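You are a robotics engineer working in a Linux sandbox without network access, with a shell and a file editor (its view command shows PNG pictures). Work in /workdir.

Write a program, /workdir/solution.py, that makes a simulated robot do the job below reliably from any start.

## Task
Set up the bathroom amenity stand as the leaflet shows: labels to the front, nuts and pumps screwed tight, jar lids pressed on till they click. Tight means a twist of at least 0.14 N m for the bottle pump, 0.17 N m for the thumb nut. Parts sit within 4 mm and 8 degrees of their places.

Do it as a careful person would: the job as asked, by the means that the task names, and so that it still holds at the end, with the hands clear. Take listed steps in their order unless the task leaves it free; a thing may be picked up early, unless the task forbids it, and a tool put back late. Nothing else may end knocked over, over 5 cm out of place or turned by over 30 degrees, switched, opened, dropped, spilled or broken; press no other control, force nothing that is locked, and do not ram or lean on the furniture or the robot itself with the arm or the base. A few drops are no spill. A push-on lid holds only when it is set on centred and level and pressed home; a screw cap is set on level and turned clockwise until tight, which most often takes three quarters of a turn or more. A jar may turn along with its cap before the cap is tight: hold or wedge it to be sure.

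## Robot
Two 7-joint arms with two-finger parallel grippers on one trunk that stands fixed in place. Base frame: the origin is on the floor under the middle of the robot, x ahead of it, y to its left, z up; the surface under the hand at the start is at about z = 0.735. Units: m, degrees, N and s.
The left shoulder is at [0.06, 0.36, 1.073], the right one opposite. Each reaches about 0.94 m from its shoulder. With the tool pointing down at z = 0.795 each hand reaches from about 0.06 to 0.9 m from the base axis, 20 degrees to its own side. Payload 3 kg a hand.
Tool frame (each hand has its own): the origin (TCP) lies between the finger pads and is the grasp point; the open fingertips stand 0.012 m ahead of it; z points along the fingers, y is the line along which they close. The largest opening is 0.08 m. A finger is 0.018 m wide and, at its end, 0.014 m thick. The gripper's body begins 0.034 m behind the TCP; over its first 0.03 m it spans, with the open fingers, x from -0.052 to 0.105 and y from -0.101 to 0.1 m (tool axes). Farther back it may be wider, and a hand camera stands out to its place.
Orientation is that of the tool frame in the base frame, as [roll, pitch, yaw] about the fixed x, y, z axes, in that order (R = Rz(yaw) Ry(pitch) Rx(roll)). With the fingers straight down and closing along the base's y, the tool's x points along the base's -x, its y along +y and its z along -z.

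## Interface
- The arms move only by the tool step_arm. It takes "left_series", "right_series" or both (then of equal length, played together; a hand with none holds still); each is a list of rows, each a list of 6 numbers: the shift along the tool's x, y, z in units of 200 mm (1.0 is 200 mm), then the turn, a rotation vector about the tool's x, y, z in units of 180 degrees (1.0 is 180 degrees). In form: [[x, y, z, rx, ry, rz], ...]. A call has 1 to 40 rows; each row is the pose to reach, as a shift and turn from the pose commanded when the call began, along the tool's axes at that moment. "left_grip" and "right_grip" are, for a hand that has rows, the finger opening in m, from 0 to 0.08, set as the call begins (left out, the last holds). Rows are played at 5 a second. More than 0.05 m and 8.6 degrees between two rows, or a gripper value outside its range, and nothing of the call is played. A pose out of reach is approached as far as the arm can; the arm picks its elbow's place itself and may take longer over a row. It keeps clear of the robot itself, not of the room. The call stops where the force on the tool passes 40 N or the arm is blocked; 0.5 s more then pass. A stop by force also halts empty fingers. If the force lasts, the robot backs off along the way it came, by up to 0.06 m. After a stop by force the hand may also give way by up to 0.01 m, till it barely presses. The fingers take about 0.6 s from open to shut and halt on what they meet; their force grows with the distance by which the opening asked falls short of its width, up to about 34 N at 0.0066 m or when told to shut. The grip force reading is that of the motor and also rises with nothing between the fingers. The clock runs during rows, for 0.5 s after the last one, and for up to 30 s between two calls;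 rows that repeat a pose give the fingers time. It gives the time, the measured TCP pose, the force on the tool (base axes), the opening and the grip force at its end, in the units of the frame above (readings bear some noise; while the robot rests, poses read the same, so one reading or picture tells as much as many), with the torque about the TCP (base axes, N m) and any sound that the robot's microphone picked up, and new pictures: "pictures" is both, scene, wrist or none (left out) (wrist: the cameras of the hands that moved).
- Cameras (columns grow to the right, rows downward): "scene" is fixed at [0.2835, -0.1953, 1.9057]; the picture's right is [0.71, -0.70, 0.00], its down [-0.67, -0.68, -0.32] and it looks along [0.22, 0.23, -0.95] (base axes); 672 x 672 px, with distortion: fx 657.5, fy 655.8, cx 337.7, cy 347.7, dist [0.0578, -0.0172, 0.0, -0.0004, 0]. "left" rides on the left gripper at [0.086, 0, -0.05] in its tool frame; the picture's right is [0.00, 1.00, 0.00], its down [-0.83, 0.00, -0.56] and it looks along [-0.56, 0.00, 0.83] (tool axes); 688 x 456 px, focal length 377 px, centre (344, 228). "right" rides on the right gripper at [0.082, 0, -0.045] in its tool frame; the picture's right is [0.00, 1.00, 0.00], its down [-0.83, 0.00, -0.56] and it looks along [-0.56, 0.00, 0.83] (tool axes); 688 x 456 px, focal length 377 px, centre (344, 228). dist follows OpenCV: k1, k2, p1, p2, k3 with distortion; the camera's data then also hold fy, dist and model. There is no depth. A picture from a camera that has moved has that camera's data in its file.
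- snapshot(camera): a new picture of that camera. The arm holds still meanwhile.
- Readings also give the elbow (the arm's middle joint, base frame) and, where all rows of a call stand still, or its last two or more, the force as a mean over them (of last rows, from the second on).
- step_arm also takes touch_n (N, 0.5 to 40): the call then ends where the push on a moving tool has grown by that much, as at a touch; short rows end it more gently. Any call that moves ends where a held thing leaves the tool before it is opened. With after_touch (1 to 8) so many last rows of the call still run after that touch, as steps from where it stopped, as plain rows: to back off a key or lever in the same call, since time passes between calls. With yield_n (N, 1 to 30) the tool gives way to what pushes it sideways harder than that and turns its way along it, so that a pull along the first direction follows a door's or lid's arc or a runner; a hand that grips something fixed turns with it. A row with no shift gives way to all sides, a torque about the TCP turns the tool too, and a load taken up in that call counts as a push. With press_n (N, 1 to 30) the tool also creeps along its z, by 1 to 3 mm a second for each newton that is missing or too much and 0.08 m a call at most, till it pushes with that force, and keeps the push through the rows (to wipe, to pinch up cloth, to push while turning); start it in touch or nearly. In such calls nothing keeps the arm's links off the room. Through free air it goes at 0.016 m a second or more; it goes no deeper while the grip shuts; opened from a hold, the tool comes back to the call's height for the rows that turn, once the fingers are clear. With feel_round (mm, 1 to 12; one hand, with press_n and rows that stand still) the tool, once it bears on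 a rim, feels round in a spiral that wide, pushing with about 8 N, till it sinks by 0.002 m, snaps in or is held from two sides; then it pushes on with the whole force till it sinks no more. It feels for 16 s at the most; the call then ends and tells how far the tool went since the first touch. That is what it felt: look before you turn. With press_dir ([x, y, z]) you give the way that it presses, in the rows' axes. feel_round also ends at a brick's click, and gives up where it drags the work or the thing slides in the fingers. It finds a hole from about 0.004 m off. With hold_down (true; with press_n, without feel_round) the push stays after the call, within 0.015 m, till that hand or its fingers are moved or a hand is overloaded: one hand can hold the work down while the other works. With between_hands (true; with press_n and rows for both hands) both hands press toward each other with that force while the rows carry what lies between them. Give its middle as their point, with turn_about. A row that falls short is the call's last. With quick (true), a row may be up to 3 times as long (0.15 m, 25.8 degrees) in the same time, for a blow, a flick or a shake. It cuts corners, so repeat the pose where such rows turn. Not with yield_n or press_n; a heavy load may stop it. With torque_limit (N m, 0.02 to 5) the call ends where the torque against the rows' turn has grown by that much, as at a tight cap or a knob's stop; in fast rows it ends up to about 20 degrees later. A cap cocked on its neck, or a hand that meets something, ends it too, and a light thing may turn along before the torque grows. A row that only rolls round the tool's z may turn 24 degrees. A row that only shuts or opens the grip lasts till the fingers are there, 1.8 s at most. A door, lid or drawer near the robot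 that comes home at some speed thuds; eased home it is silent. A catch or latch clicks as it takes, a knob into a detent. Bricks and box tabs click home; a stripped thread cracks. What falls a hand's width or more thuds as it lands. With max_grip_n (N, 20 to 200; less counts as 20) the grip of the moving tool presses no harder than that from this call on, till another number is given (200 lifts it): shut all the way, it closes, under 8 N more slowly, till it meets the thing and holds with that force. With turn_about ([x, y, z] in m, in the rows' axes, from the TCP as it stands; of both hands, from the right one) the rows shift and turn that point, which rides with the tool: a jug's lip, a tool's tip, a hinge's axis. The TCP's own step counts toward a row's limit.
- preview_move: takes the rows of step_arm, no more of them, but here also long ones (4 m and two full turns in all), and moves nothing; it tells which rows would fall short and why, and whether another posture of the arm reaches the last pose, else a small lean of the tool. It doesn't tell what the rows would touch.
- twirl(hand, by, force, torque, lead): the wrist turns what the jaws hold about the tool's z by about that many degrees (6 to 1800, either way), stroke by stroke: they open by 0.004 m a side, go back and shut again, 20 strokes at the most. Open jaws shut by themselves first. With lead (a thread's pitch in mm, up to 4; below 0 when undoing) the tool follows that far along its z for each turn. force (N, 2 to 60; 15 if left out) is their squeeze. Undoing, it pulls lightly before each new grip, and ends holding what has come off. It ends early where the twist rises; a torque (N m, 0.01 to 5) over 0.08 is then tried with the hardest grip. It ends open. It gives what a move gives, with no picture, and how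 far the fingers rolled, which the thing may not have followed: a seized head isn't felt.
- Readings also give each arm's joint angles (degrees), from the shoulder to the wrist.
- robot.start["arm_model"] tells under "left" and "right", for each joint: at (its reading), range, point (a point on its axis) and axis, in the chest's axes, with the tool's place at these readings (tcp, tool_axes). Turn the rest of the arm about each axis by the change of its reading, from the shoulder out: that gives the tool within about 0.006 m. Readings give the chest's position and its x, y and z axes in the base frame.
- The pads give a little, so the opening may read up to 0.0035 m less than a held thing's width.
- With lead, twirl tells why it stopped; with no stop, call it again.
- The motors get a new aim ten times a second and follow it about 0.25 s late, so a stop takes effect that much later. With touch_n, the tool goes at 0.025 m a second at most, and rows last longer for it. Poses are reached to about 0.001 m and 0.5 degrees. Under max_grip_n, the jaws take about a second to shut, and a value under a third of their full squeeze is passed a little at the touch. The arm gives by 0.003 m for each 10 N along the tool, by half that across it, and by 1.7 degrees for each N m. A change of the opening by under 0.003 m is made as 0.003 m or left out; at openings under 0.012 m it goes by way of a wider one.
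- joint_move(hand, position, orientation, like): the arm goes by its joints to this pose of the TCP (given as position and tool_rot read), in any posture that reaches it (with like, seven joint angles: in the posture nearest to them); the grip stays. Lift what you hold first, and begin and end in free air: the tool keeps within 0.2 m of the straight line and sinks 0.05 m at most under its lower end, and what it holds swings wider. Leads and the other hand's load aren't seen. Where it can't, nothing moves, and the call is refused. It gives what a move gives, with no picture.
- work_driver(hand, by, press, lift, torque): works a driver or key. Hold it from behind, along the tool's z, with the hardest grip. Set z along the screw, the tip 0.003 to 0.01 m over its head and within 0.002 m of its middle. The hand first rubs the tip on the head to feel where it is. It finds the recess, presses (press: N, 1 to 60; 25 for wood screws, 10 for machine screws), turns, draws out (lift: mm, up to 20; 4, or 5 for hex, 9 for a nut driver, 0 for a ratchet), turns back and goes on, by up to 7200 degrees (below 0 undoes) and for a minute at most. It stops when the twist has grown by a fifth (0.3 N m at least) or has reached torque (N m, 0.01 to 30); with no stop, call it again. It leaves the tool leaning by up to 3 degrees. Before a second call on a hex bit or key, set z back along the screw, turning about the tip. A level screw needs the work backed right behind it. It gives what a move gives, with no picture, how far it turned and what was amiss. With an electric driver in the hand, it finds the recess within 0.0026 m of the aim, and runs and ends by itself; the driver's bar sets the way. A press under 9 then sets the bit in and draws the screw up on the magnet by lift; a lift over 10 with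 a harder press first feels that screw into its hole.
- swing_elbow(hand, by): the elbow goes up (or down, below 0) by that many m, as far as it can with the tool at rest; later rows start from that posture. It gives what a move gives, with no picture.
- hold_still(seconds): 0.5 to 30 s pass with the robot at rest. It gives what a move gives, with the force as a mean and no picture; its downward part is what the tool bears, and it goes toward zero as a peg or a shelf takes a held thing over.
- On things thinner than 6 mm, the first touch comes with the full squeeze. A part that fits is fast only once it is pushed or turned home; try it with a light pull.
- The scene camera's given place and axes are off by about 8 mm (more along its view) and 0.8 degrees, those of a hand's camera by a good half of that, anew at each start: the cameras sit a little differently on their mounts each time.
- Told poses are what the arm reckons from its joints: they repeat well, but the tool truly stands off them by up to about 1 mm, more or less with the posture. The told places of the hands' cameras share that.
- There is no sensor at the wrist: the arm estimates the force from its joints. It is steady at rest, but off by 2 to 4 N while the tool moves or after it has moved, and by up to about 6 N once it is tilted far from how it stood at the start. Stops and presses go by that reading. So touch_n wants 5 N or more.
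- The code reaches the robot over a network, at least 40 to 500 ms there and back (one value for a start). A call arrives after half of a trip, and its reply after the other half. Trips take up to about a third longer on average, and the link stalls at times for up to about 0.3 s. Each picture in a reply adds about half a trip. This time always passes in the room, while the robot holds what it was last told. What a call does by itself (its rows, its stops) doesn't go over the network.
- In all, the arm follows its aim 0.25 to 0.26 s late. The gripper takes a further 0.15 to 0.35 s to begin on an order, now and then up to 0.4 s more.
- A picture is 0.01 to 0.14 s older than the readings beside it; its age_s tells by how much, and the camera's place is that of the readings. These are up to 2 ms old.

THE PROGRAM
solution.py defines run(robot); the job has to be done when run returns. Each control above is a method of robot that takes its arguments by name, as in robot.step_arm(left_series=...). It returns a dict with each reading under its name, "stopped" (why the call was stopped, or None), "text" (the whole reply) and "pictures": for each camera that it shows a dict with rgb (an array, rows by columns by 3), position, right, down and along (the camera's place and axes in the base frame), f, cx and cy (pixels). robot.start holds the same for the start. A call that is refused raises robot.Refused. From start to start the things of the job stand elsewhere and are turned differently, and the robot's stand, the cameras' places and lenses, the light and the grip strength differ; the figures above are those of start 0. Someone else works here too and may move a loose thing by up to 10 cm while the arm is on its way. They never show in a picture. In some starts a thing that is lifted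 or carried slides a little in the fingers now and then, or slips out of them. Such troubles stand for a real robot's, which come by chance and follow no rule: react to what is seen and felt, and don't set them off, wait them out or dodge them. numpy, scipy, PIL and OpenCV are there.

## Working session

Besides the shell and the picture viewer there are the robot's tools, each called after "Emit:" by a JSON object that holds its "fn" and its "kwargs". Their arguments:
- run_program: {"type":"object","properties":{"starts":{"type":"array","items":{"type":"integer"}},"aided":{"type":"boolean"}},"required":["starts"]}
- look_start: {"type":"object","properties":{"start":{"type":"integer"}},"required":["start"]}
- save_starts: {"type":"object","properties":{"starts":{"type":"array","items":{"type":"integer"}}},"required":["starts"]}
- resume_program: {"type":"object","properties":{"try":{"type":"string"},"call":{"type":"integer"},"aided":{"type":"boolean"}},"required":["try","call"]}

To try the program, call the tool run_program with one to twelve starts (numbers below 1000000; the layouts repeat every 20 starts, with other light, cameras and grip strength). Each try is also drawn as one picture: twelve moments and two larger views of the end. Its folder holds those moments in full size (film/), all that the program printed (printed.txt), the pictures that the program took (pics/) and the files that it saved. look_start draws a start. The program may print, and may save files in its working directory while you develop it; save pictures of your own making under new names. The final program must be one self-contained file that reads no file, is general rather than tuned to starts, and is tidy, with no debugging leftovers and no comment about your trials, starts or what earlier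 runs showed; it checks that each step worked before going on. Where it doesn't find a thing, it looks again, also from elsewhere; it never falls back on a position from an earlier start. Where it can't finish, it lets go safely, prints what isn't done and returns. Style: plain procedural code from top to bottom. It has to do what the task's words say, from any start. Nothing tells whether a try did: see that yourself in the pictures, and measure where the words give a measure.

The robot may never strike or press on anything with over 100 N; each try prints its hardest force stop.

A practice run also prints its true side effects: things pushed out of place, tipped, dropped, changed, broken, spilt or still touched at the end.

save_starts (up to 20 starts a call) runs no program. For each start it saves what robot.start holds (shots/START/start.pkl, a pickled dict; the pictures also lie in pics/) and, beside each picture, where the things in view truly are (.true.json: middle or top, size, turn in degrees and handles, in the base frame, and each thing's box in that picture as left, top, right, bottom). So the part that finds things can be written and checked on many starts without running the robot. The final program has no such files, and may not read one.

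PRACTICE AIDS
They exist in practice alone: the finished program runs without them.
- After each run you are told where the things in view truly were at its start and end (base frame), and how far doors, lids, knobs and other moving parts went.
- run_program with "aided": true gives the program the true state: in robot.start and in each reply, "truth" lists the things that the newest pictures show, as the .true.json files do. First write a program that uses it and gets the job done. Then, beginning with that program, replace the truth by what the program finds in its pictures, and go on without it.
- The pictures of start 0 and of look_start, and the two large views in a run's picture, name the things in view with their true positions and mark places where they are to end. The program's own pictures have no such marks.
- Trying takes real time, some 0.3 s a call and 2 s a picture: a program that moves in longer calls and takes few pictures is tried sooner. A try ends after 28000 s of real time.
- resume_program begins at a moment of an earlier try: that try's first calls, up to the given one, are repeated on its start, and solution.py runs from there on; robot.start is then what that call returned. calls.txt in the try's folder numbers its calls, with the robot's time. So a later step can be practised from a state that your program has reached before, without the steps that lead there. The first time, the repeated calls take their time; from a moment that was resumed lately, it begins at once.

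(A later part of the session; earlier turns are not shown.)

```bash
cd /workdir/src; cat d_vision.py
```

```text
# ---------------------------------------------------------------- finding the parts

# Colours as strokes in the plane of log(red / green) and log(green / blue): the two ends and the
# width of each, then the mean and spread of the log of its brightness.
COLOURS = [
    ("white", (0.0, 0.07), (0.08, 0.19), 0.04, 4.85, 0.35),
    ("black", (-0.02, 0.0), (0.12, 0.25), 0.07, 3.05, 0.35),
    ("orange", (0.56, 0.75), (0.72, 1.25), 0.08, 3.9, 0.5),
    ("orange", (0.47, 1.0), (0.5, 1.25), 0.06, 4.6, 0.22),
    ("green", (-0.2, 0.55), (-0.8, 0.48), 0.09, 3.8, 0.5),
    ("purple", (0.33, -0.15), (0.34, -0.6), 0.08, 4.0, 0.5),
    ("blue", (-0.15, -0.16), (-0.36, -0.28), 0.06, 4.2, 0.4),
    ("pink", (0.47, 0.03), (0.53, 0.22), 0.07, 4.3, 0.4),
    ("teal", (-0.3, 0.13), (-1.05, 0.02), 0.08, 3.8, 0.45),
    ("brass", (0.25, 1.1), (0.45, 1.6), 0.12, 4.0, 0.55),
    ("tan", (0.31, 0.6), (0.45, 0.8), 0.06, 4.5, 0.45),
    ("yellow", (0.09, 0.65), (0.18, 0.97), 0.05, 4.55, 0.45),
    ("wood", (0.13, 0.33), (0.26, 0.52), 0.04, 4.6, 0.5),
    ("table", (-0.1, -0.01), (-0.19, -0.08), 0.035, 4.6, 0.45),
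    ("slate", (-0.07, 0.0), (-0.01, 0.05), 0.035, 4.2, 0.45),
]
SHAPE_DATA = {}


def shape_data(kind):
    """Points on a kind's skin with their normals, areas and paint, and its middle and size."""
    if kind not in SHAPE_DATA:
        solids, random = KINDS[kind]["solids"], np.random.default_rng(0)
        hulls = [ConvexHull(solid) for solid in solids]
        faces = np.vstack([solid[hull.simplices] for solid, hull in zip(solids, hulls)])
        normals = np.vstack([hull.equations[:, :3] for hull in hulls])
        areas = np.cumsum(norm(np.cross(faces[:, 1] - faces[:, 0], faces[:, 2] - faces[:, 0])))
        chosen = np.searchsorted(areas, (np.arange(220) + 0.5) / 220 * areas[-1])
        points = (random.dirichlet([1, 1, 1], 220)[..., None] * faces[chosen]).sum(1)
        normals = normals[chosen]
        label = (points >= LABEL[0] - 0.1).all(1) & (points <= LABEL[2] + 0.1).all(1) & (kind == "bottle")
        white = label | (points[:, 2] < -0.5) | ((normals[:, 2] > 0.9) & (kind == "jar")
                                                 & (norm(points[:, :2]) < 18.5))
        middle = points[points[:, 2] > -0.5].mean(0) * UP
        SHAPE_DATA[kind] = dict(points=points, normals=normals, white=white, middle=middle,
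                                size=norm(points[points[:, 2] > -0.5] - middle).max())
    return SHAPE_DATA[kind]


def middle_of(kind, place):
    return moved(place, shape_data(kind)["middle"][None])[..., 0, :]


def colour_map(view, colour):
    """How likely each point of the half-size picture is to have this colour."""
    if "colours" not in view:
        small = cv2.resize(view["rgb"], None, fx=0.5, fy=0.5, interpolation=cv2.INTER_AREA)
        level = np.log(small * arms[view["hand"]]["gain"] + 6)
        tint, light, odds = level[..., :2] - level[..., 1:], level.mean(2), {}
        for name, one, two, width, mean, spread in COLOURS:
            way = np.subtract(two, one)
            off = tint - one - np.clip((tint - one) @ way / (way @ way), 0, 1)[..., None] * way
            square = dot(off, off) / width ** 2 + ((light - mean) / spread) ** 2
            extent = width * (norm(way) + 2.5 * width) * spread
            odds[name] = odds.get(name, 0) + (1 + square / 6) ** -4.5 / extent
        total = sum(odds.values()) + 0.05
        odds["metal"] = (odds["white"] + odds["slate"] + odds["black"]) * np.clip(light - 3.7, 0.5, 1)
        view["colours"] = {name: (255 * odd / total).astype(np.uint8) for name, odd in odds.items()}
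    return view["colours"][colour] * np.float32(1 / 255)


def outline(view, kind, place, screen):
    """Points of the thing that should lie on edges in the view, with the edges' normals there."""
    camera = camera_pose(view)
    seen_from, eye = inv(camera) @ place, camera[:3, 3]
    if middle_of(kind, seen_from)[2] < 30:
        return np.zeros((0, 3)), np.zeros((0, 2)), 1
    loops = []
    for solid in KINDS[kind]["solids"]:
        spots = pixels(view, moved(seen_from, solid)).astype(np.float32)
        loops.append(solid[cv2.convexHull(spots, returnPoints=False)[:, 0]])
    covers = [pixels(view, moved(seen_from, loop)) for loop in loops]
    loops += [line for line, facing in KINDS[kind]["lines"]
              if unit(inv(seen_from)[:3, 3] - line.mean(0)) @ facing > 0.25]
    points, normals = [], []
    for index, loop in enumerate(loops):
        loop = np.vstack([loop, loop[:1]])
        spots = pixels(view, moved(seen_from, loop))
        length = np.r_[0, np.cumsum(norm(np.diff(spots, axis=0)) + 1e-6)]
        marks = np.arange(0.5, length[-1], max(3, length[-1] / 150))
        side = np.searchsorted(length, marks) - 1
        part = ((marks - length[side]) / np.diff(length)[side])[:, None]
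        found = loop[side] + part * (loop[side + 1] - loop[side])
        bare = np.ones(len(found), bool)
        for number, cover in enumerate(covers):
            if number != index < len(covers):
                inward = unit(np.roll(cover, -1, 0) - cover)[:, ::-1] * [-1, 1]
                bare &= dot(pixels(view, moved(seen_from, found))[:, None] - cover, inward).min(1) < -1
        points.append(found[bare])
        normals.append((unit(spots[side + 1] - spots[side])[:, ::-1] * [1, -1])[bare])
    points, normals = np.vstack(points), np.vstack(normals)
    shown = in_picture(view, pixels(view, moved(seen_from, points)))
    shown &= ~hidden(moved(place, points), eye, screen)
    return points[shown], normals[shown], max(len(points), 1)


def edge_matches(view, kind, place, screen, reach):
    """For each point of the outline: how far the picture's nearest edge lies off, and how strong it is."""
    points, normals, count = outline(view, kind, place, screen)
    if len(points) < 8:
        return None
    local = moved(inv(camera_pose(view)) @ place, points)
    offsets, colours = profiles(view["rgb"], pixels(view, local), normals, reach)
    change = slopes(12 * np.sqrt(colours * arms[view["hand"]]["gain"] + 2))
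    offset, height = peaks(offsets, norm(change) * np.exp(-0.5 * (offsets / (1.2 * reach)) ** 2))
    return dict(points=points, local=local, normals=normals, offset=offset, height=height,
                hits=np.clip(height / 3 - 0.6, 0, 1) * (np.abs(offset) < 1.3), share=len(points) / count)


def fit_pose(name, place, views, reaches, sigma=(20, 20, 20, 20, 20, 20), anchor=None):
    """Moves the thing's outline on to the edges in the views.

    sigma tells how far it is likely to move along and about the axes of anchor.
    """
    kind, change = things[name]["kind"], np.zeros(6)
    anchor = pose(*middle_of(kind, place)) if anchor is None else anchor
    offset, stiffness = inv(anchor) @ place, 1 / np.square(sigma, dtype=float)
    blocks = [screens(view, name) for view in views]
    for reach in reaches:
        rows, gaps_px, weights = [], [], []
        for view, screen in zip(views, blocks):
            match = edge_matches(view, kind, place, screen, reach)
            if match is None:
                continue
            local, normals = match["local"], match["normals"]
            pull = view["focal"] / local[:, 2:] * np.c_[normals, -dot(normals, local[:, :2]) / local[:, 2]]
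            pull = pull @ (inv(anchor) @ camera_pose(view))[:3, :3].T
            arm = moved(inv(anchor) @ place, match["points"]) - change[:3]
            rows.append(np.c_[pull, np.radians(np.cross(arm, pull))])
            gaps_px.append(match["offset"])
            weights.append(np.clip(match["height"] / 4 - 0.5, 0, 1) * min(1, 60 / len(local)))
        if not rows:
            break
        rows, gaps_px, weights, step = np.vstack(rows), np.hstack(gaps_px), np.hstack(weights), np.zeros(6)
        for scale in (reach, reach / 2, reach / 3, reach / 4):
            weight = weights / (1 + ((gaps_px - rows @ step) / scale) ** 2) / (0.5 + 0.25 * reach) ** 2
            step = np.linalg.solve(rows.T * weight @ rows + np.diag(stiffness),
                                   rows.T @ (weight * gaps_px) - stiffness * change)
        change = change + step
        place = anchor @ nudge(change) @ offset
    return place


def agreement(name, place, view):
    """How well the view bears out this pose, from 0 to 1, and what share of the thing it shows."""
    kind, screen = things[name]["kind"], screens(view, name)
    match = edge_matches(view, kind, place, screen, 3)
    if match is None:
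        return 0.0, 0.0
    data, camera = shape_data(kind), camera_pose(view)
    skin = moved(place, data["points"])
    spots = pixels(view, moved(inv(camera), skin))
    weight = np.maximum(dot(data["normals"] @ place[:3, :3].T, unit(camera[:3, 3] - skin)), 0) ** 2
    weight *= in_picture(view, spots) & ~hidden(skin, camera[:3, 3], screen)
    own = sample(colour_map(view, things[name]["colour"]), spots / 2)
    paint = weight @ np.where(data["white"], 1 - own, own) / (weight.sum() + 1e-6)
    return match["hits"].mean() * min(1.0, 0.25 + paint), match["share"]


def support(name, place, views):
    """The agreement of several views, each counted by the share of the thing that it shows."""
    marks = np.array([agreement(name, place, view) for view in views])
    return marks[:, 0] @ marks[:, 1] / max(marks[:, 1].sum(), 0.6)


def is_round(kind):
    return len(KINDS[kind]["yaws"]) > 2


def tipped(up):
    """The least turn that makes this direction point up."""
    axis = np.cross(up, UP) + [0, 1e-6, 0]
    return nudge(np.r_[0, 0, 0, angle(up, UP) * axis / norm(axis)])


def levelled(kind, place, limit):
    """The pose tipped to the nearest way in which the thing rests, if that is within the limit."""
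    place = unspun(kind, place)
    top = max((place[:3, :3] @ way[2, :3] for way in [np.eye(4)] + KINDS[kind]["rests"]), key=lambda up: up[2])
    middle = pose(*middle_of(kind, place))
    return middle @ tipped(top) @ inv(middle) @ place if angle(top, UP) < limit else None


def unspun(kind, place):
    """The pose of a round thing, turned about its own axis till its y axis is level."""
    if not is_round(kind) or abs(place[2, 2]) > 0.999:
        return place
    return place @ pose(yaw=np.degrees(np.arctan2(-place[2, 1], -place[2, 0])))


def lowest(kind, place):
    return moved(place, np.vstack(KINDS[kind]["solids"]))[:, 2].min()


def height_over_ground(name, place):
    """How far the thing's underside is above the seat, top or holder that would bear it."""
    kind, way = things[name]["kind"], (place - things[name]["goal"])[:3, 3]
    if kind not in CAPS and norm(way[:2]) < 5 and place[2, 2] > 0.9:
        return way[2]
    points = np.vstack(KINDS[kind]["solids"])
    points = moved(place, points[points[:, 2] > -0.5])
    level = points[:, 2].min()
    sole = points[points[:, 2] < level + 0.5]
    sole = (sole + np.linspace(0, 1, 15)[:, None, None] * (sole.mean(0) - sole)).reshape(-1, 3)
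    tops = [middle[2, 3] + half[2] for middle, half, corner in TOPS + FIXTURES[4:]
            if distances(bundle([(middle, half * [1, 1, 99], corner)]), sole).min() < -2]
    return level - max([top for top in tops if top < level + 12], default=0)


def refine(name, place, views, reaches=(8, 6, 4, 3, 2)):
    """Fits the pose both freely and as resting flat; gives the better mark and its pose."""
    kind = things[name]["kind"]
    free = fit_pose(name, place, views, reaches)
    choices = [(0.0, free)]
    for start, again in ((place, reaches), (free, (4, 3, 2))):
        flat = levelled(kind, start, 14)
        if flat is not None:
            drop = height_over_ground(name, flat)
            grounded = drop < 7
            flat = fit_pose(name, shifted(flat, -UP * drop * grounded), views, again,
                            (20, 20, 0.2 if grounded else 3, 0.05, 0.05, 20))
            choices.append((0.06 if grounded else 0.03, flat))
    marks = [support(name, choice, views) + bonus + 0.06 * round(choice[2, 2]) - misfit(name, choice)
             for bonus, choice in choices]
    return max(marks), unspun(kind, choices[np.argmax(marks)][1])


def colour_seeds(name, views, near, count):
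    """Points, as low and high corner give the region, at which the views show the thing's colour."""
    kind, (low, high), others = things[name]["kind"], near, part_blocks([name])
    size = min(shape_data(kind)["size"], 40)
    plan = patch(np.arange(max(low[0], -374), high[0], 7), np.arange(low[1], high[1], 7), 0)
    plan, grid = plan[distances(bundle(WALLS), plan + 30 * UP).min(0) > -15], []
    for z in range(8, 140, 10):
        rise = np.min([distances(bundle([piece]), plan + z * UP)[0] for piece in TOPS + FIXTURES + others], 0)
        grid.append(plan[(rise > -8) & (rise < shape_data(kind)["middle"][2] + 15)] + z * UP)
    grid = np.vstack(grid)
    votes, voters = np.zeros(len(grid)), np.zeros(len(grid))
    for view in views:
        local = moved(inv(camera_pose(view)), grid)
        spots, chart = pixels(view, local), colour_map(view, things[name]["colour"])
        shown = in_picture(view, spots) & (norm(local) < 560) & (local[:, 2] > 60)
        if not shown.any():
            continue
        radius = 0.5 * size * view["focal"] / np.median(local[shown, 2])
        blob = cv2.GaussianBlur(chart, (0, 0), 0.45 * radius) - cv2.GaussianBlur(chart, (0, 0), 1.3 * radius)
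        screen = above_tops(screens(view, name))
        for part in np.array_split(np.flatnonzero(shown), shown.sum() // 1500 + 1):
            bare = ~hidden(grid[part], camera_pose(view)[:3, 3], screen)
            votes[part] += bare * sample(blob, spots[part] / 2)
            voters[part] += bare
    votes /= voters + 0.7
    seeds = []
    for index in np.argsort(-votes)[:3000]:
        if len(seeds) == count or votes[index] < 0.04:
            break
        if all(norm(grid[index] - seed) > 0.9 * size for seed in seeds) and \
                (not others or distances(bundle(others), grid[index][None]).min() > 0):
            seeds.append(grid[index])
    return seeds


def colour_poses(name, seed, views):
    """Poses round the seed in which the thing best covers its colour in the views, best first."""
    kind, colour, random = things[name]["kind"], things[name]["colour"], np.random.default_rng(1)
    data, cutouts = shape_data(kind), []
    skin, normals = data["points"].astype(np.float32), data["normals"].astype(np.float32)
    for view in views:
        camera = camera_pose(view)
        local = moved(inv(camera), seed[None])[0]
        half = (data["size"] + 25) * view["focal"] * norm(local) / local[2] ** 2
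        corner, pitch = pixels(view, local) - half, half / 24
        spots = corner + pitch * np.mgrid[:49, :49][::-1].transpose(1, 2, 0).reshape(-1, 2)
        rays = unit(np.c_[(spots - view["centre"]) / view["focal"], np.ones(len(spots))])
        fronts = moved(camera, rays * (norm(local) - min(data["size"], 30)))
        shown = in_picture(view, spots) & ~hidden(fronts, camera[:3, 3], above_tops(screens(view, name)))
        own, white = (sample(colour_map(view, paint), spots / 2) for paint in (colour, "white"))
        cutout = np.c_[own - 0.3, 0.7 * white - 0.7 * own] * shown[:, None]
        cutouts.append((view, inv(camera), corner, pitch, cutout.reshape(49, 49, 2).astype(np.float32)))

    def cover(places):
        total = np.zeros(len(places))
        for view, inverse, corner, pitch, cutout in cutouts:
            seen_from = (inverse @ places).astype(np.float32)
            points = moved(seen_from, skin)
            facing = -dot(normals @ seen_from[:, :3, :3].transpose(0, 2, 1), unit(points))
            values = sample(cutout, (pixels(view, points) - corner) / pitch)
            total += dot(np.maximum(facing, 0), np.where(data["white"], values[..., 1], values[..., 0]))
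        sunk = -moved(places, data["points"])[..., 2].min(1)
        return total / len(cutouts) / 55 - np.maximum(sunk - 1, 0) / 40

    standing = [pose(yaw=yaw) for yaw in range(0, max(360 // len(KINDS[kind]["yaws"]), 60), 30)]
    lying = [pose(yaw=yaw) @ way for way in KINDS[kind]["rests"] if way[2, 2] > -0.5 for yaw in ROUND[::2]]
    places = pose(*seed) @ np.array(standing + lying) @ pose(*-data["middle"])
    for shift, yaw, tilt, keep in ((8, 10, 3, 24), (5, 9, 7, 12), (3, 6, 6, 8), (2, 4, 4, 6), (1.3, 3, 3, 6)):
        steps = random.normal(size=(len(places), 600 // len(places), 6))
        steps *= [shift, shift, shift, tilt, tilt, yaw]
        steps[..., :2] *= max(1, data["size"] / 45)
        steps[:, 0] = 0
        middles = frame(np.tile(np.eye(3), (len(places), 1, 1)), middle_of(kind, places))[:, None]
        changes = nudge(steps.reshape(-1, 6)).reshape(*steps.shape[:2], 4, 4)
        trials = middles @ changes @ inv(middles) @ places[:, None]
        marks = cover(trials.reshape(-1, 4, 4)).reshape(steps.shape[:2])
        order = np.argsort(-marks.max(1))[:keep]
        places = trials[order, marks.argmax(1)[order]]
    return places


def best_views(views, point, name, count=4):
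    """The views that show this point best."""
    def merit(view):
        camera = camera_pose(view)
        local = moved(inv(camera), point[None])
        probes = point + np.mgrid[-1:2, -1:2, 0:2].reshape(3, -1).T * [18, 18, 12]
        shown = in_picture(view, pixels(view, moved(inv(camera), probes)))
        shown &= ~hidden(probes, camera[:3, 3], screens(view, name))
        return shown.mean() * 300 / (norm(local[0]) + 100)

    ranked = sorted(((merit(view), index) for index, view in enumerate(views)), reverse=True)
    return [views[index] for mark, index in ranked[:count] if mark > 0.2]


def search(name, views, near, hints=()):
    """The pose that the views bear out best, among the hints and in the region, and its mark."""
    best, fell = (0.0, None), things[name]["fell"]
    for hint in hints:
        chosen = best_views(views, middle_of(things[name]["kind"], hint), name)
        if chosen:
            best = max(best, refine(name, hint, chosen), key=lambda found: found[0])
    for seed in colour_seeds(name, views, near, 8 if fell else 5) if best[0] < (0.9 if fell else 0.6) else []:
        chosen = best_views(views, seed, name)
        for place in colour_poses(name, seed, chosen) if chosen else []:
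            best = max(best, refine(name, place, chosen), key=lambda found: found[0])
        if best[0] > (0.8 if fell else 0.75):
            break
    return best


def misfit(name, place):
    """A deduction for a pose in which the thing floats or sits inside something else."""
    data, others = shape_data(things[name]["kind"]), part_blocks([name, things[name]["base"]])
    skin = moved(place, data["points"])
    core = moved(place, (data["points"] + data["middle"]) / 2)
    sunk = -distances(bundle(TOPS[:2] + WALLS[:3]), skin).min()
    shared = (distances(bundle(others), core).min(0) < 0).mean() if others else 0
    afloat = distances(bundle(TOPS + FIXTURES + part_blocks([name])), skin).min()
    return np.clip((sunk - 4) / 30, 0, 0.5) + np.clip((afloat - 5) / 30, 0, 0.5) + shared


def face_label(name, place, views):
    """Turns a bottle's pose so that its label is where the views have it; tells if they leave no doubt."""
    grid, odds = patch(-22, range(-14, 15, 7), range(27, 60, 8)), np.zeros(4)
    for view in views:
        camera, screen = camera_pose(view), screens(view, name)
        for side in range(4):
            turned = place @ pose(yaw=90 * side)
            points = moved(turned, grid)
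            spots = pixels(view, moved(inv(camera), points))
            shown = in_picture(view, spots) & ~hidden(points, camera[:3, 3], screen)
            facing = -turned[:3, 0] @ unit(camera[:3, 3] - points.mean(0))
            if facing > 0.15 and shown.sum() > 5:
                own, white = (np.mean(sample(colour_map(view, colour), spots[shown] / 2))
                              for colour in (things[name]["colour"], "white"))
                odds[side] += min(1, 3 * facing) * np.sqrt(shown.mean()) * (0.2 + white - 1.5 * own)
    first, second = np.argsort(-odds)[:2]
    log("label", name, odds)  # DEV
    return place @ pose(yaw=90 * first), odds[first] - odds[second] > 0.35


def ends_shown(name, place, view):
    """How clearly the view shows the thing's neck, hole or lettering where this pose has it."""
    kind, camera, total = things[name]["kind"], camera_pose(view), 0.0

    def visible(points):
        spots = pixels(view, moved(inv(camera), points))
        return spots, in_picture(view, spots) & ~hidden(points, camera[:3, 3], screens(view, name))

    if kind == "bottle":
        spots, shown = visible(moved(place, patch((-4, 4), (-4, 4), (88, 93, 98))))
        return 0.5 * np.mean(shown * (sample(colour_map(view, things[name]["colour"]), spots / 2) - 0.3))
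    for light, dark, facing in PRINTS.get(kind, []):
        points = moved(place, np.vstack([light, dark]))
        spots, shown = visible(points)
        reds = sample(view["rgb"], spots)[:, 0] + 6
        contrast = np.clip(np.log(reds[:len(light)].mean() / reds[len(light):].mean()), 0, 0.8) - 0.35
        square = (place[:3, :3] @ facing) @ unit(camera[:3, 3] - points.mean(0))
        total += np.clip(3 * square - 0.6, 0, 1) * (shown.mean() > 0.9) * contrast
    return total


def right_way_up(name, place, views):
    """The pose, or that with top and foot swapped, as the views have it; tells if they leave no doubt."""
    kind = things[name]["kind"]
    twin = place @ pose(z=KINDS[kind]["solids"][0][:, 2].max(), bank=180)
    choices = [refine(name, start, views) for start in (place, twin)]
    odds = [mark + sum(ends_shown(name, choice, view) for view in views) for mark, choice in choices]
    log("way up", name, [round(mark, 2) for mark, _ in choices], np.array(odds))  # DEV
    return choices[np.argmax(odds)][1], abs(odds[0] - odds[1]) > 0.2


def nozzle_shown(name, place, view):
    """How many more points of a pump's nozzle lie on edges in the view than off them."""
    match = edge_matches(view, "pump", place, screens(view, name), 3)
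    return (2 * match["hits"] - 1)[norm(match["points"][:, :2]) > 15.5].sum() if match else 0


def turned_right(name, place, views):
    """Settles the turns and shifts that hardly change a thing's outline; tells if the views leave no doubt."""
    kind = things[name]["kind"]
    if kind == "pump":
        choices = [place @ pose(yaw=yaw) for yaw in range(0, 360, 3)]
        marks = [sum(nozzle_shown(name, choice, view) for view in views) for choice in choices]
        log("nozzle", max(marks))  # DEV
        return refine(name, choices[np.argmax(marks)], views, (3, 2))[1], max(marks) > 8
    if kind == "bar":
        best = max((place @ pose(y=y) for y in (0, -65, 65)), key=lambda choice: support(name, choice, views))
        return refine(name, best, views)[1], True
    place, sure = face_label(name, place, views) if kind == "bottle" else (place, True)
    if kind != "soap" and (things[name]["fell"] or place[2, 2] < 0.7):
        place, plain = right_way_up(name, place, views)
        sure = sure and plain
    return place, sure
```

```bash
cd /workdir/src; cat e_plan.py
```

```text
# ---------------------------------------------------------------- planning

NO_MOVE = dict(cost=np.inf)
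LEANS = dict(nut=2, lid=2, pump=70, sign=70)
OUTPOSTS = np.vstack([PALM[ConvexHull(PALM).vertices], PALM[::25], CUFF[ConvexHull(CUFF).vertices]])


def way_out(tool):
    """The way by which open fingers come to a thing and leave it: upward, between the jaws."""
    return unit(UP - tool[:3, 1] * tool[2, 1])


def way_up(tool):
    """Poses on the way from a thing up into free air."""
    return [shifted(tool, back * way_out(tool) + rise * UP)
            for back, rise in ((0, 0), (15, 0), (35, 0), (60, 0), (60, 45), (60, 100))]


def room_cost(hand, name, place, grip, width):
    """What the lack of room round the thing costs for this grip, and the opening to use there."""
    tool, own = place @ grip, blocks_of(name, place)
    key = (hand, width, tuple(np.round(tool[:3].ravel() + 0.001, 2)))
    if key not in link["rooms"]:
        blocks, best = obstacles(hand, [name], own), (np.inf, 0)
        for slack, cost in ((2.5, 0.9), (5, 0.3), (9, 0.0)):
            wide, room = min(width + 2 * slack, 80), np.inf
            for step in way_up(tool):
                room = np.minimum(room, gaps(hand, step, hand_points(wide), blocks))
                if room.min() < -1:
                    break
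            if room.min() > -1:
                tight = max(8 - room[len(TOPS):-len(own)].min(), 0) / 5 + 2 * max(-room.min(), 0)
                best = min(best, (cost + tight, wide))
            elif room[:-len(own)].min() < -1:
                break
        link["rooms"][key] = best
    return link["rooms"][key]


def reach_cost(hand, tools):
    """The strain at these poses and above them, with a surcharge near poses that have failed."""
    cost = np.maximum(strain(hand, tools), strain(hand, shifted(tools, 80 * UP)))
    for failed in arms[hand]["failed"]:
        apart = norm(tools[:, :3, 3] - failed[:3, 3]) / 120 + norm(tools[:, :3, 0] - failed[:3, 0]) \
            + 2 * norm(tools[:, :3, 2] - failed[:3, 2])
        cost = cost + 2 * np.maximum(1 - apart, 0)
    return cost


def overhang(tools, widths):
    """How far the hand would reach below the table's top at these poses."""
    ups, across = tools[:, 2, :3], np.abs(tools[:, 2, 1])
    fingers = (np.c_[ups[:, 0], -across, ups[:, 2]] @ FINGER.T).min(1) - across * (widths / 2 + 5) - 1
    return np.maximum(-tools[:, 2, 3] - np.minimum(fingers, (ups @ OUTPOSTS.T).min(1) - 2.5), 0)


def headroom(hand, name, tools):
    """A quick and rather hopeful measure of the room round the arm at these poses."""
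    points, room = np.hstack([moved(tools, OUTPOSTS), arm_balls(hand, tools)]), np.full(len(tools), 99.0)
    needs = np.r_[np.full(len(OUTPOSTS), 2), BALL_RADII]
    for piece in TOPS + FIXTURES + WALLS + part_blocks([name]):
        near = (distances(bundle([piece]), tools[:, :3, 3])[0] < 250) & (room > -10)
        clear = distances(bundle([piece]), points[near].reshape(-1, 3)).reshape(-1, len(needs)) - needs
        room[near] = np.minimum(room[near], clear.min(1))
    return room


def best_put(hand, name, grip, width, targets, limit=9.0):
    """The cheapest of the target poses for a thing that is held by this grip."""
    rise = overhang(targets[:1] @ grip, width)[0]
    targets = shifted(targets, rise * UP)
    best, costs = NO_MOVE, reach_cost(hand, targets @ grip) + (rise / 4) ** 2
    for index in np.argsort(costs):
        if costs[index] >= min(limit, best["cost"] - 0.05):
            break
        cost, wide = room_cost(hand, name, targets[index], grip, width)
        if costs[index] + cost < min(limit, best["cost"]):
            best = dict(cost=costs[index] + cost, target=targets[index], release=wide)
    return best


def usual_grips(kind):
    """A kind's grips as arrays: as taken and as held, the width, how much wider it is met, and the cost."""
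    holds, widths, prices = (np.array(column) for column in zip(*KINDS[kind]["grips"]))
    return holds, holds, widths, 0 * widths, prices


def tip_grips(kind, place, rows, changes):
    """Usual grips that are shifted, leant, tipped and turned by fractions of the most that is allowed."""
    _, holds, widths, _, prices = (column[rows] for column in usual_grips(kind))
    slide, back, lean, tip, turn = (changes * [7, 6, 6, 28, 35]).T
    middle, naught = middle_of(kind, place), 0 * slide
    held = holds @ nudge(np.c_[slide, naught, back, naught, lean, naught])
    tools, height = place @ held, middle[2] - lowest(kind, place)
    across = unit(tools[:, :3, 1] * [1, 1, 0])
    pivots = frame(np.stack([np.cross(across, UP), across, 0 * across + UP], -1),
                   tools[:, :3, 3] * [1, 1, 0] + middle * UP)
    taken = inv(place) @ pivots @ nudge(np.c_[naught, naught, naught, tip, naught, turn]) @ inv(pivots) @ tools
    tips = tools[:, 2, 3] + 12.5 * tools[:, 2, 2] - 4 * np.abs(tools[:, 2, 0])
    bite = middle[2] + height - tips - widths / 2 * np.abs(np.sin(np.radians(tip)))
    prices = prices + tip ** 2 / 200 + (turn * shape_data(kind)["size"] / 1400) ** 2 + slide ** 2 / 100 \
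        + norm(pivots[:, :3, 3] - middle) * np.abs(turn) / 400 \
        + np.maximum(min(12, height + 1) - bite, 0) ** 2 / 6
    return taken, held, widths, widths * (np.abs(tip) / 100 + np.abs(turn) / 100), prices


def askew_grips(name, place):
    """Grips that gain room or reach by meeting the thing askew; it comes square to the jaws as they shut."""
    kind, random, own = things[name]["kind"], np.random.default_rng(2), blocks_of(name, place)
    _, holds, widths, _, _ = usual = usual_grips(kind)
    tools, found = place @ holds, [[column[:0] for column in usual]]
    level = np.flatnonzero((np.abs(tools[:, 2, 1]) < 0.3) & (tools[:, 2, 2] < -0.6) & (widths > 10))
    alike = tools[level, :3, 1] @ tools[level[:1], :3, 1].sum(0) > 0

    def shortage(hand, tool, width, blocks):
        room = np.min([gaps(hand, step, hand_points(width), blocks) for step in way_up(tool)[::2]], 0)
        return max(8 - room[len(TOPS):-len(own)].min(), 0) / 4 + 2 * max(1 - room.min(), 0)

    for hand, rows in itertools.product(arms, (level[alike], level[~alike])):
        blocks, rows = obstacles(hand, [name], own), np.repeat(rows, 12000 // max(len(rows), 1))
        changes = random.uniform(-1, 1, (len(rows), 5))
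        for step in (0.25, 0.15, 0.08, 0.04, 0):
            if not len(rows):
                break
            table = tip_grips(kind, place, rows, changes)
            tools, wides = place @ table[0], np.minimum(table[2] + table[3] + 5, 80)
            costs = table[4] + reach_cost(hand, tools) + overhang(tools, wides - 10)
            able = np.flatnonzero(costs < 16)
            hopes = costs[able] - 2 * np.minimum(headroom(hand, name, tools[able]), 2)
            able = able[np.argsort(hopes)[:min((hopes < 12).sum(), 240)]]
            costs = costs[able] + [shortage(hand, tools[k], wides[k], blocks) for k in able]
            best = able[np.argsort(costs)[:16]]
            found.append([column[best] for column in table])
            rows, changes = np.repeat(rows[best], 12), np.repeat(changes[best], 12, 0)
            changes = np.clip(changes + step * random.normal(size=changes.shape), -1, 1)
    return [np.concatenate(column) for column in zip(*found)]


def best_move(name, place, targets, lean=180, askew=False, limit=9.0):
    """The cheapest hand, grip and target for bringing the thing from its place to one of the targets.

    lean limits the tool's slant at the target.
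    """
    kind = things[name]["kind"]
    taken, held, widths, spreads, prices = askew_grips(name, place) if askew else usual_grips(kind)
    hands, best, ends = list(arms), dict(cost=limit), targets[0] @ held
    slant = angle(ends[:, :3, 2], -UP)
    costs = np.array([prices + reach_cost(hand, place @ taken) for hand in hands])
    bounds = costs + np.where(slant < lean, lean_cost(slant), np.inf) + (overhang(ends, widths) / 4) ** 2
    for hand, bound in zip(hands, bounds):
        able = np.flatnonzero(bound < limit)
        bound[able[headroom(hand, name, place @ taken[able]) < -1]] = np.inf
    for side, index in zip(*np.unravel_index(np.argsort(bounds, axis=None)[:3000], bounds.shape)):
        if bounds[side, index] >= best["cost"] - 0.1:
            break
        hand, grip, width, cost = hands[side], held[index], widths[index], costs[side, index]
        if cost + reach_cost(hand, targets @ grip).min() < best["cost"]:
            room, wide = room_cost(hand, name, place, taken[index], width + spreads[index])
            ending = best_put(hand, name, grip, width, targets, best["cost"] - cost - room)
            if ending is not NO_MOVE:
                best = dict(ending, cost=cost + room + ending["cost"], hand=hand, taken=taken[index], grip=grip,
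                            width=width, spread=spreads[index], wide=wide, targets=targets)
    return best if "hand" in best else NO_MOVE


def seats(name):
    """The poses in which the part can be set into its place."""
    kind = things[name]["kind"]
    seat = shifted(things[name]["goal"], SEATS[kind][0] * UP)
    return np.array([seat @ pose(yaw=yaw) for yaw in KINDS[kind]["yaws"]])


def free_places(name, attitude):
    """Poses in which the thing, tipped like attitude, can be set down on free table before the arms.

    A lying thing is so turned that a leaning hand can come at it from its top end, to stand it up.
    """
    kind, middle = things[name]["kind"], inv(arms["left"]["stand"])[1, 3]
    blocks, skin = bundle(TOPS[1:] + part_blocks([name])), shell(KINDS[kind]["blocks"], 15)
    lying, yaws = abs(attitude[2, 2]) < 0.7, (0, 180) if kind == "bar" else ROUND[::2]
    heading = attitude[:2, 2 if lying else 0]
    centred = pose(yaw=-np.degrees(np.arctan2(heading[1], heading[0]))) @ frame(attitude[:3, :3], 0)
    centred = shifted(centred, -middle_of(kind, centred) * [1, 1, 0] - lowest(kind, centred) * UP)
    turns, found = np.array([pose(yaw=yaw) for yaw in yaws]), []
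    leant = turns[:, None] @ pose(z=20, pitch=40) @ np.array([DOWN, DOWN @ pose(yaw=180)])
    for hand, side in (("left", 1), ("right", -1)):
        spots = []
        for x, y, _ in patch((-170, -205, -240, -280), side * np.arange(20, 301, 40), 0):
            places = shifted(turns @ centred, [x, middle + y, 0])
            if lying:
                places = places[strain(hand, shifted(leant, [x, middle + y, 0])).min(1) < 3.3]
            room = distances(blocks, moved(places, skin).reshape(-1, 3)).min(1, initial=999)
            if len(places) and room.min() > 12:
                crowd = np.maximum(80 - room[2:], 0).sum() / 60 \
                    + max(400 - norm((shoulder_of(hand) - places[0, :3, 3])[:2]), 0) / 50
                spots.append((abs(y) / 150 + abs(x + 175) / 100 + crowd, len(spots), places))
        found += [places for _, _, places in sorted(spots)[:3]]
    if not found:
        raise RuntimeError("no free room on the table")
    return np.vstack(found)


def handiest(name, places, ends):
    """The places from which a hand brings the thing most easily to one of the end poses, and that cost."""
    _, held, widths, _, prices = usual_grips(things[name]["kind"])
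    able, costs = overhang(places[0] @ held, widths) < 0.5, np.full(len(places), 99.0)
    held, prices = held[able], prices[able]

    def effort(hand, place, spent):
        cost = spent + reach_cost(hand, place @ held)
        best = np.argsort(cost)[:min((cost < 12).sum(), 60)]
        result = np.full(len(held), np.inf)
        result[best] = np.where(headroom(hand, name, place @ held[best]) > 2, cost[best], np.inf)
        return result

    for hand in arms:
        onward = np.min([effort(hand, end, prices) for end in ends], 0)
        costs = np.minimum(costs, [effort(hand, place, onward).min(initial=99) for place in places])
    return places[costs < costs.min() + 1], costs.min()


def stations(name, place):
    """Where a thing can be set down on its way: a price, the poses, their depth and if it is taken askew.

    First come its holders or its foot, on to which it may tip; then its side; then the way it lies now.
    """
    kind, up, thin = things[name]["kind"], place[2, :3], things[name]["kind"] in ("pump", "sign")
    if thin:
        others, yaws = bundle(part_blocks([name])), ROUND[::2] if kind == "pump" else (0, 180)
        free = [holder for holder in HOLDERS[kind] if distances(others, holder[None, :3, 3]).min() > 5]
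        ends = np.array([holder @ pose(yaw=yaw) for holder in free or [seats(name)[0]] for yaw in yaws])
        yield 0, ends, SEATS[kind][1] + 3.5 * (kind == "sign"), False
    if not thin or kind == "sign" and up[2] < 0.7:
        aslant = unit(up * [1, 1, 0] + 0.01 * AHEAD)
        for tilt in (0, 6, 12, 18, 24):
            if tilt == 0 or tilt <= KINDS[kind]["settle"] and up[2] < 0.7:
                ends = free_places(name, tipped(UP + np.tan(np.radians(tilt)) * aslant))
                yield tilt / 8 + thin, ends, 0, False
    if up[2] < -0.5:
        for dip in (0, 0.2):
            for yaw in SQUARE[:1 if is_round(kind) else 4]:
                yield 3 + 8 * dip, free_places(name, tipped(pose(yaw=yaw)[:3, 0] - dip * UP)), 0, False
    if up[2] < 0.7 or not thin:
        flat = levelled(kind, place, 50)
        targets = free_places(name, place if flat is None else flat)
        again = 3 * things[name]["moves"] + 4 * (up[2] < -0.5)
        if thin:
            targets, onward = handiest(name, targets, ends)
            again += np.clip(onward - 5, 0, 5)
        if up[2] < 0.7:
            yield 5 + again, targets, 0, False
        if up[2] < 0.7 or not is_round(kind):
            yield 6 + again + 4 * thin if up[2] < 0.7 else 2.5, targets, 12, True


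def plan_drag(name):
    """The level shift that brings a hemmed-in thing farthest into the open."""
    kind, place = things[name]["kind"], things[name]["pose"]
    steps = [top for top in TOPS if top[0][2, 3] + top[1][2] > lowest(kind, place) + 4]
    blocks = bundle(steps + FIXTURES + WALLS + part_blocks([name]))
    skin = moved(place, shell(KINDS[kind]["blocks"], 8))
    least, best = np.minimum(distances(blocks, skin).min(1) - 1, 1), (np.inf, None)
    for yaw in ROUND:
        for length in range(10, 91, 10):
            shift = length * pose(yaw=yaw)[:3, 0]
            if (distances(blocks, skin + shift).min(1) < least).any() or (skin + shift)[:, 0].min() < -340:
                break
            above = distances(blocks, skin + shift + 50 * UP).min(1)[len(steps):]
            crowd = np.square(np.maximum(100 - above, 0)).sum() + 10 * (length + shift[0] / 2)
            if length >= 30 and crowd < best[0]:
                best = crowd, shift
    if best[1] is None:
        raise RuntimeError("no grip has room")
    return best[1]


def plan_move(name, park=False):
    """The next move for a part: into its place if that can be done well, else to a station on the way."""
    link["rooms"], thing = {}, things[name]
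    kind, place, detour = thing["kind"], thing["pose"], None
    move = NO_MOVE if park else best_move(name, place, seats(name), LEANS.get(kind, 36), limit=12)
    move = dict(move, final=True, depth=SEATS[kind][1])
    for price, targets, depth, askew in stations(name, place) if move["cost"] > 3 else []:
        if detour is None:
            onward = best_move(name, targets[0], seats(name), LEANS.get(kind, 36))["cost"]
            detour = 1 + 1.5 * thing["moves"] + min(onward, 9)
        price += detour
        if price + 1 < move["cost"]:
            relay = best_move(name, place, targets, askew=askew, limit=min(move["cost"] - price, 18))
            if relay is not NO_MOVE:
                move = dict(relay, cost=price + relay["cost"], final=False, depth=depth)
    if not np.isfinite(move["cost"]):
        return NO_MOVE
    log("plan", name, move["hand"], "final" if move["final"] else "relay", move["cost"], "grip", as_step(move["grip"] @ DOWN), "askew", as_step(inv(move["grip"]) @ move["taken"])[3:], move["width"], move["wide"], move["release"], "to", as_step(move["target"]))  # DEV
    return move
```

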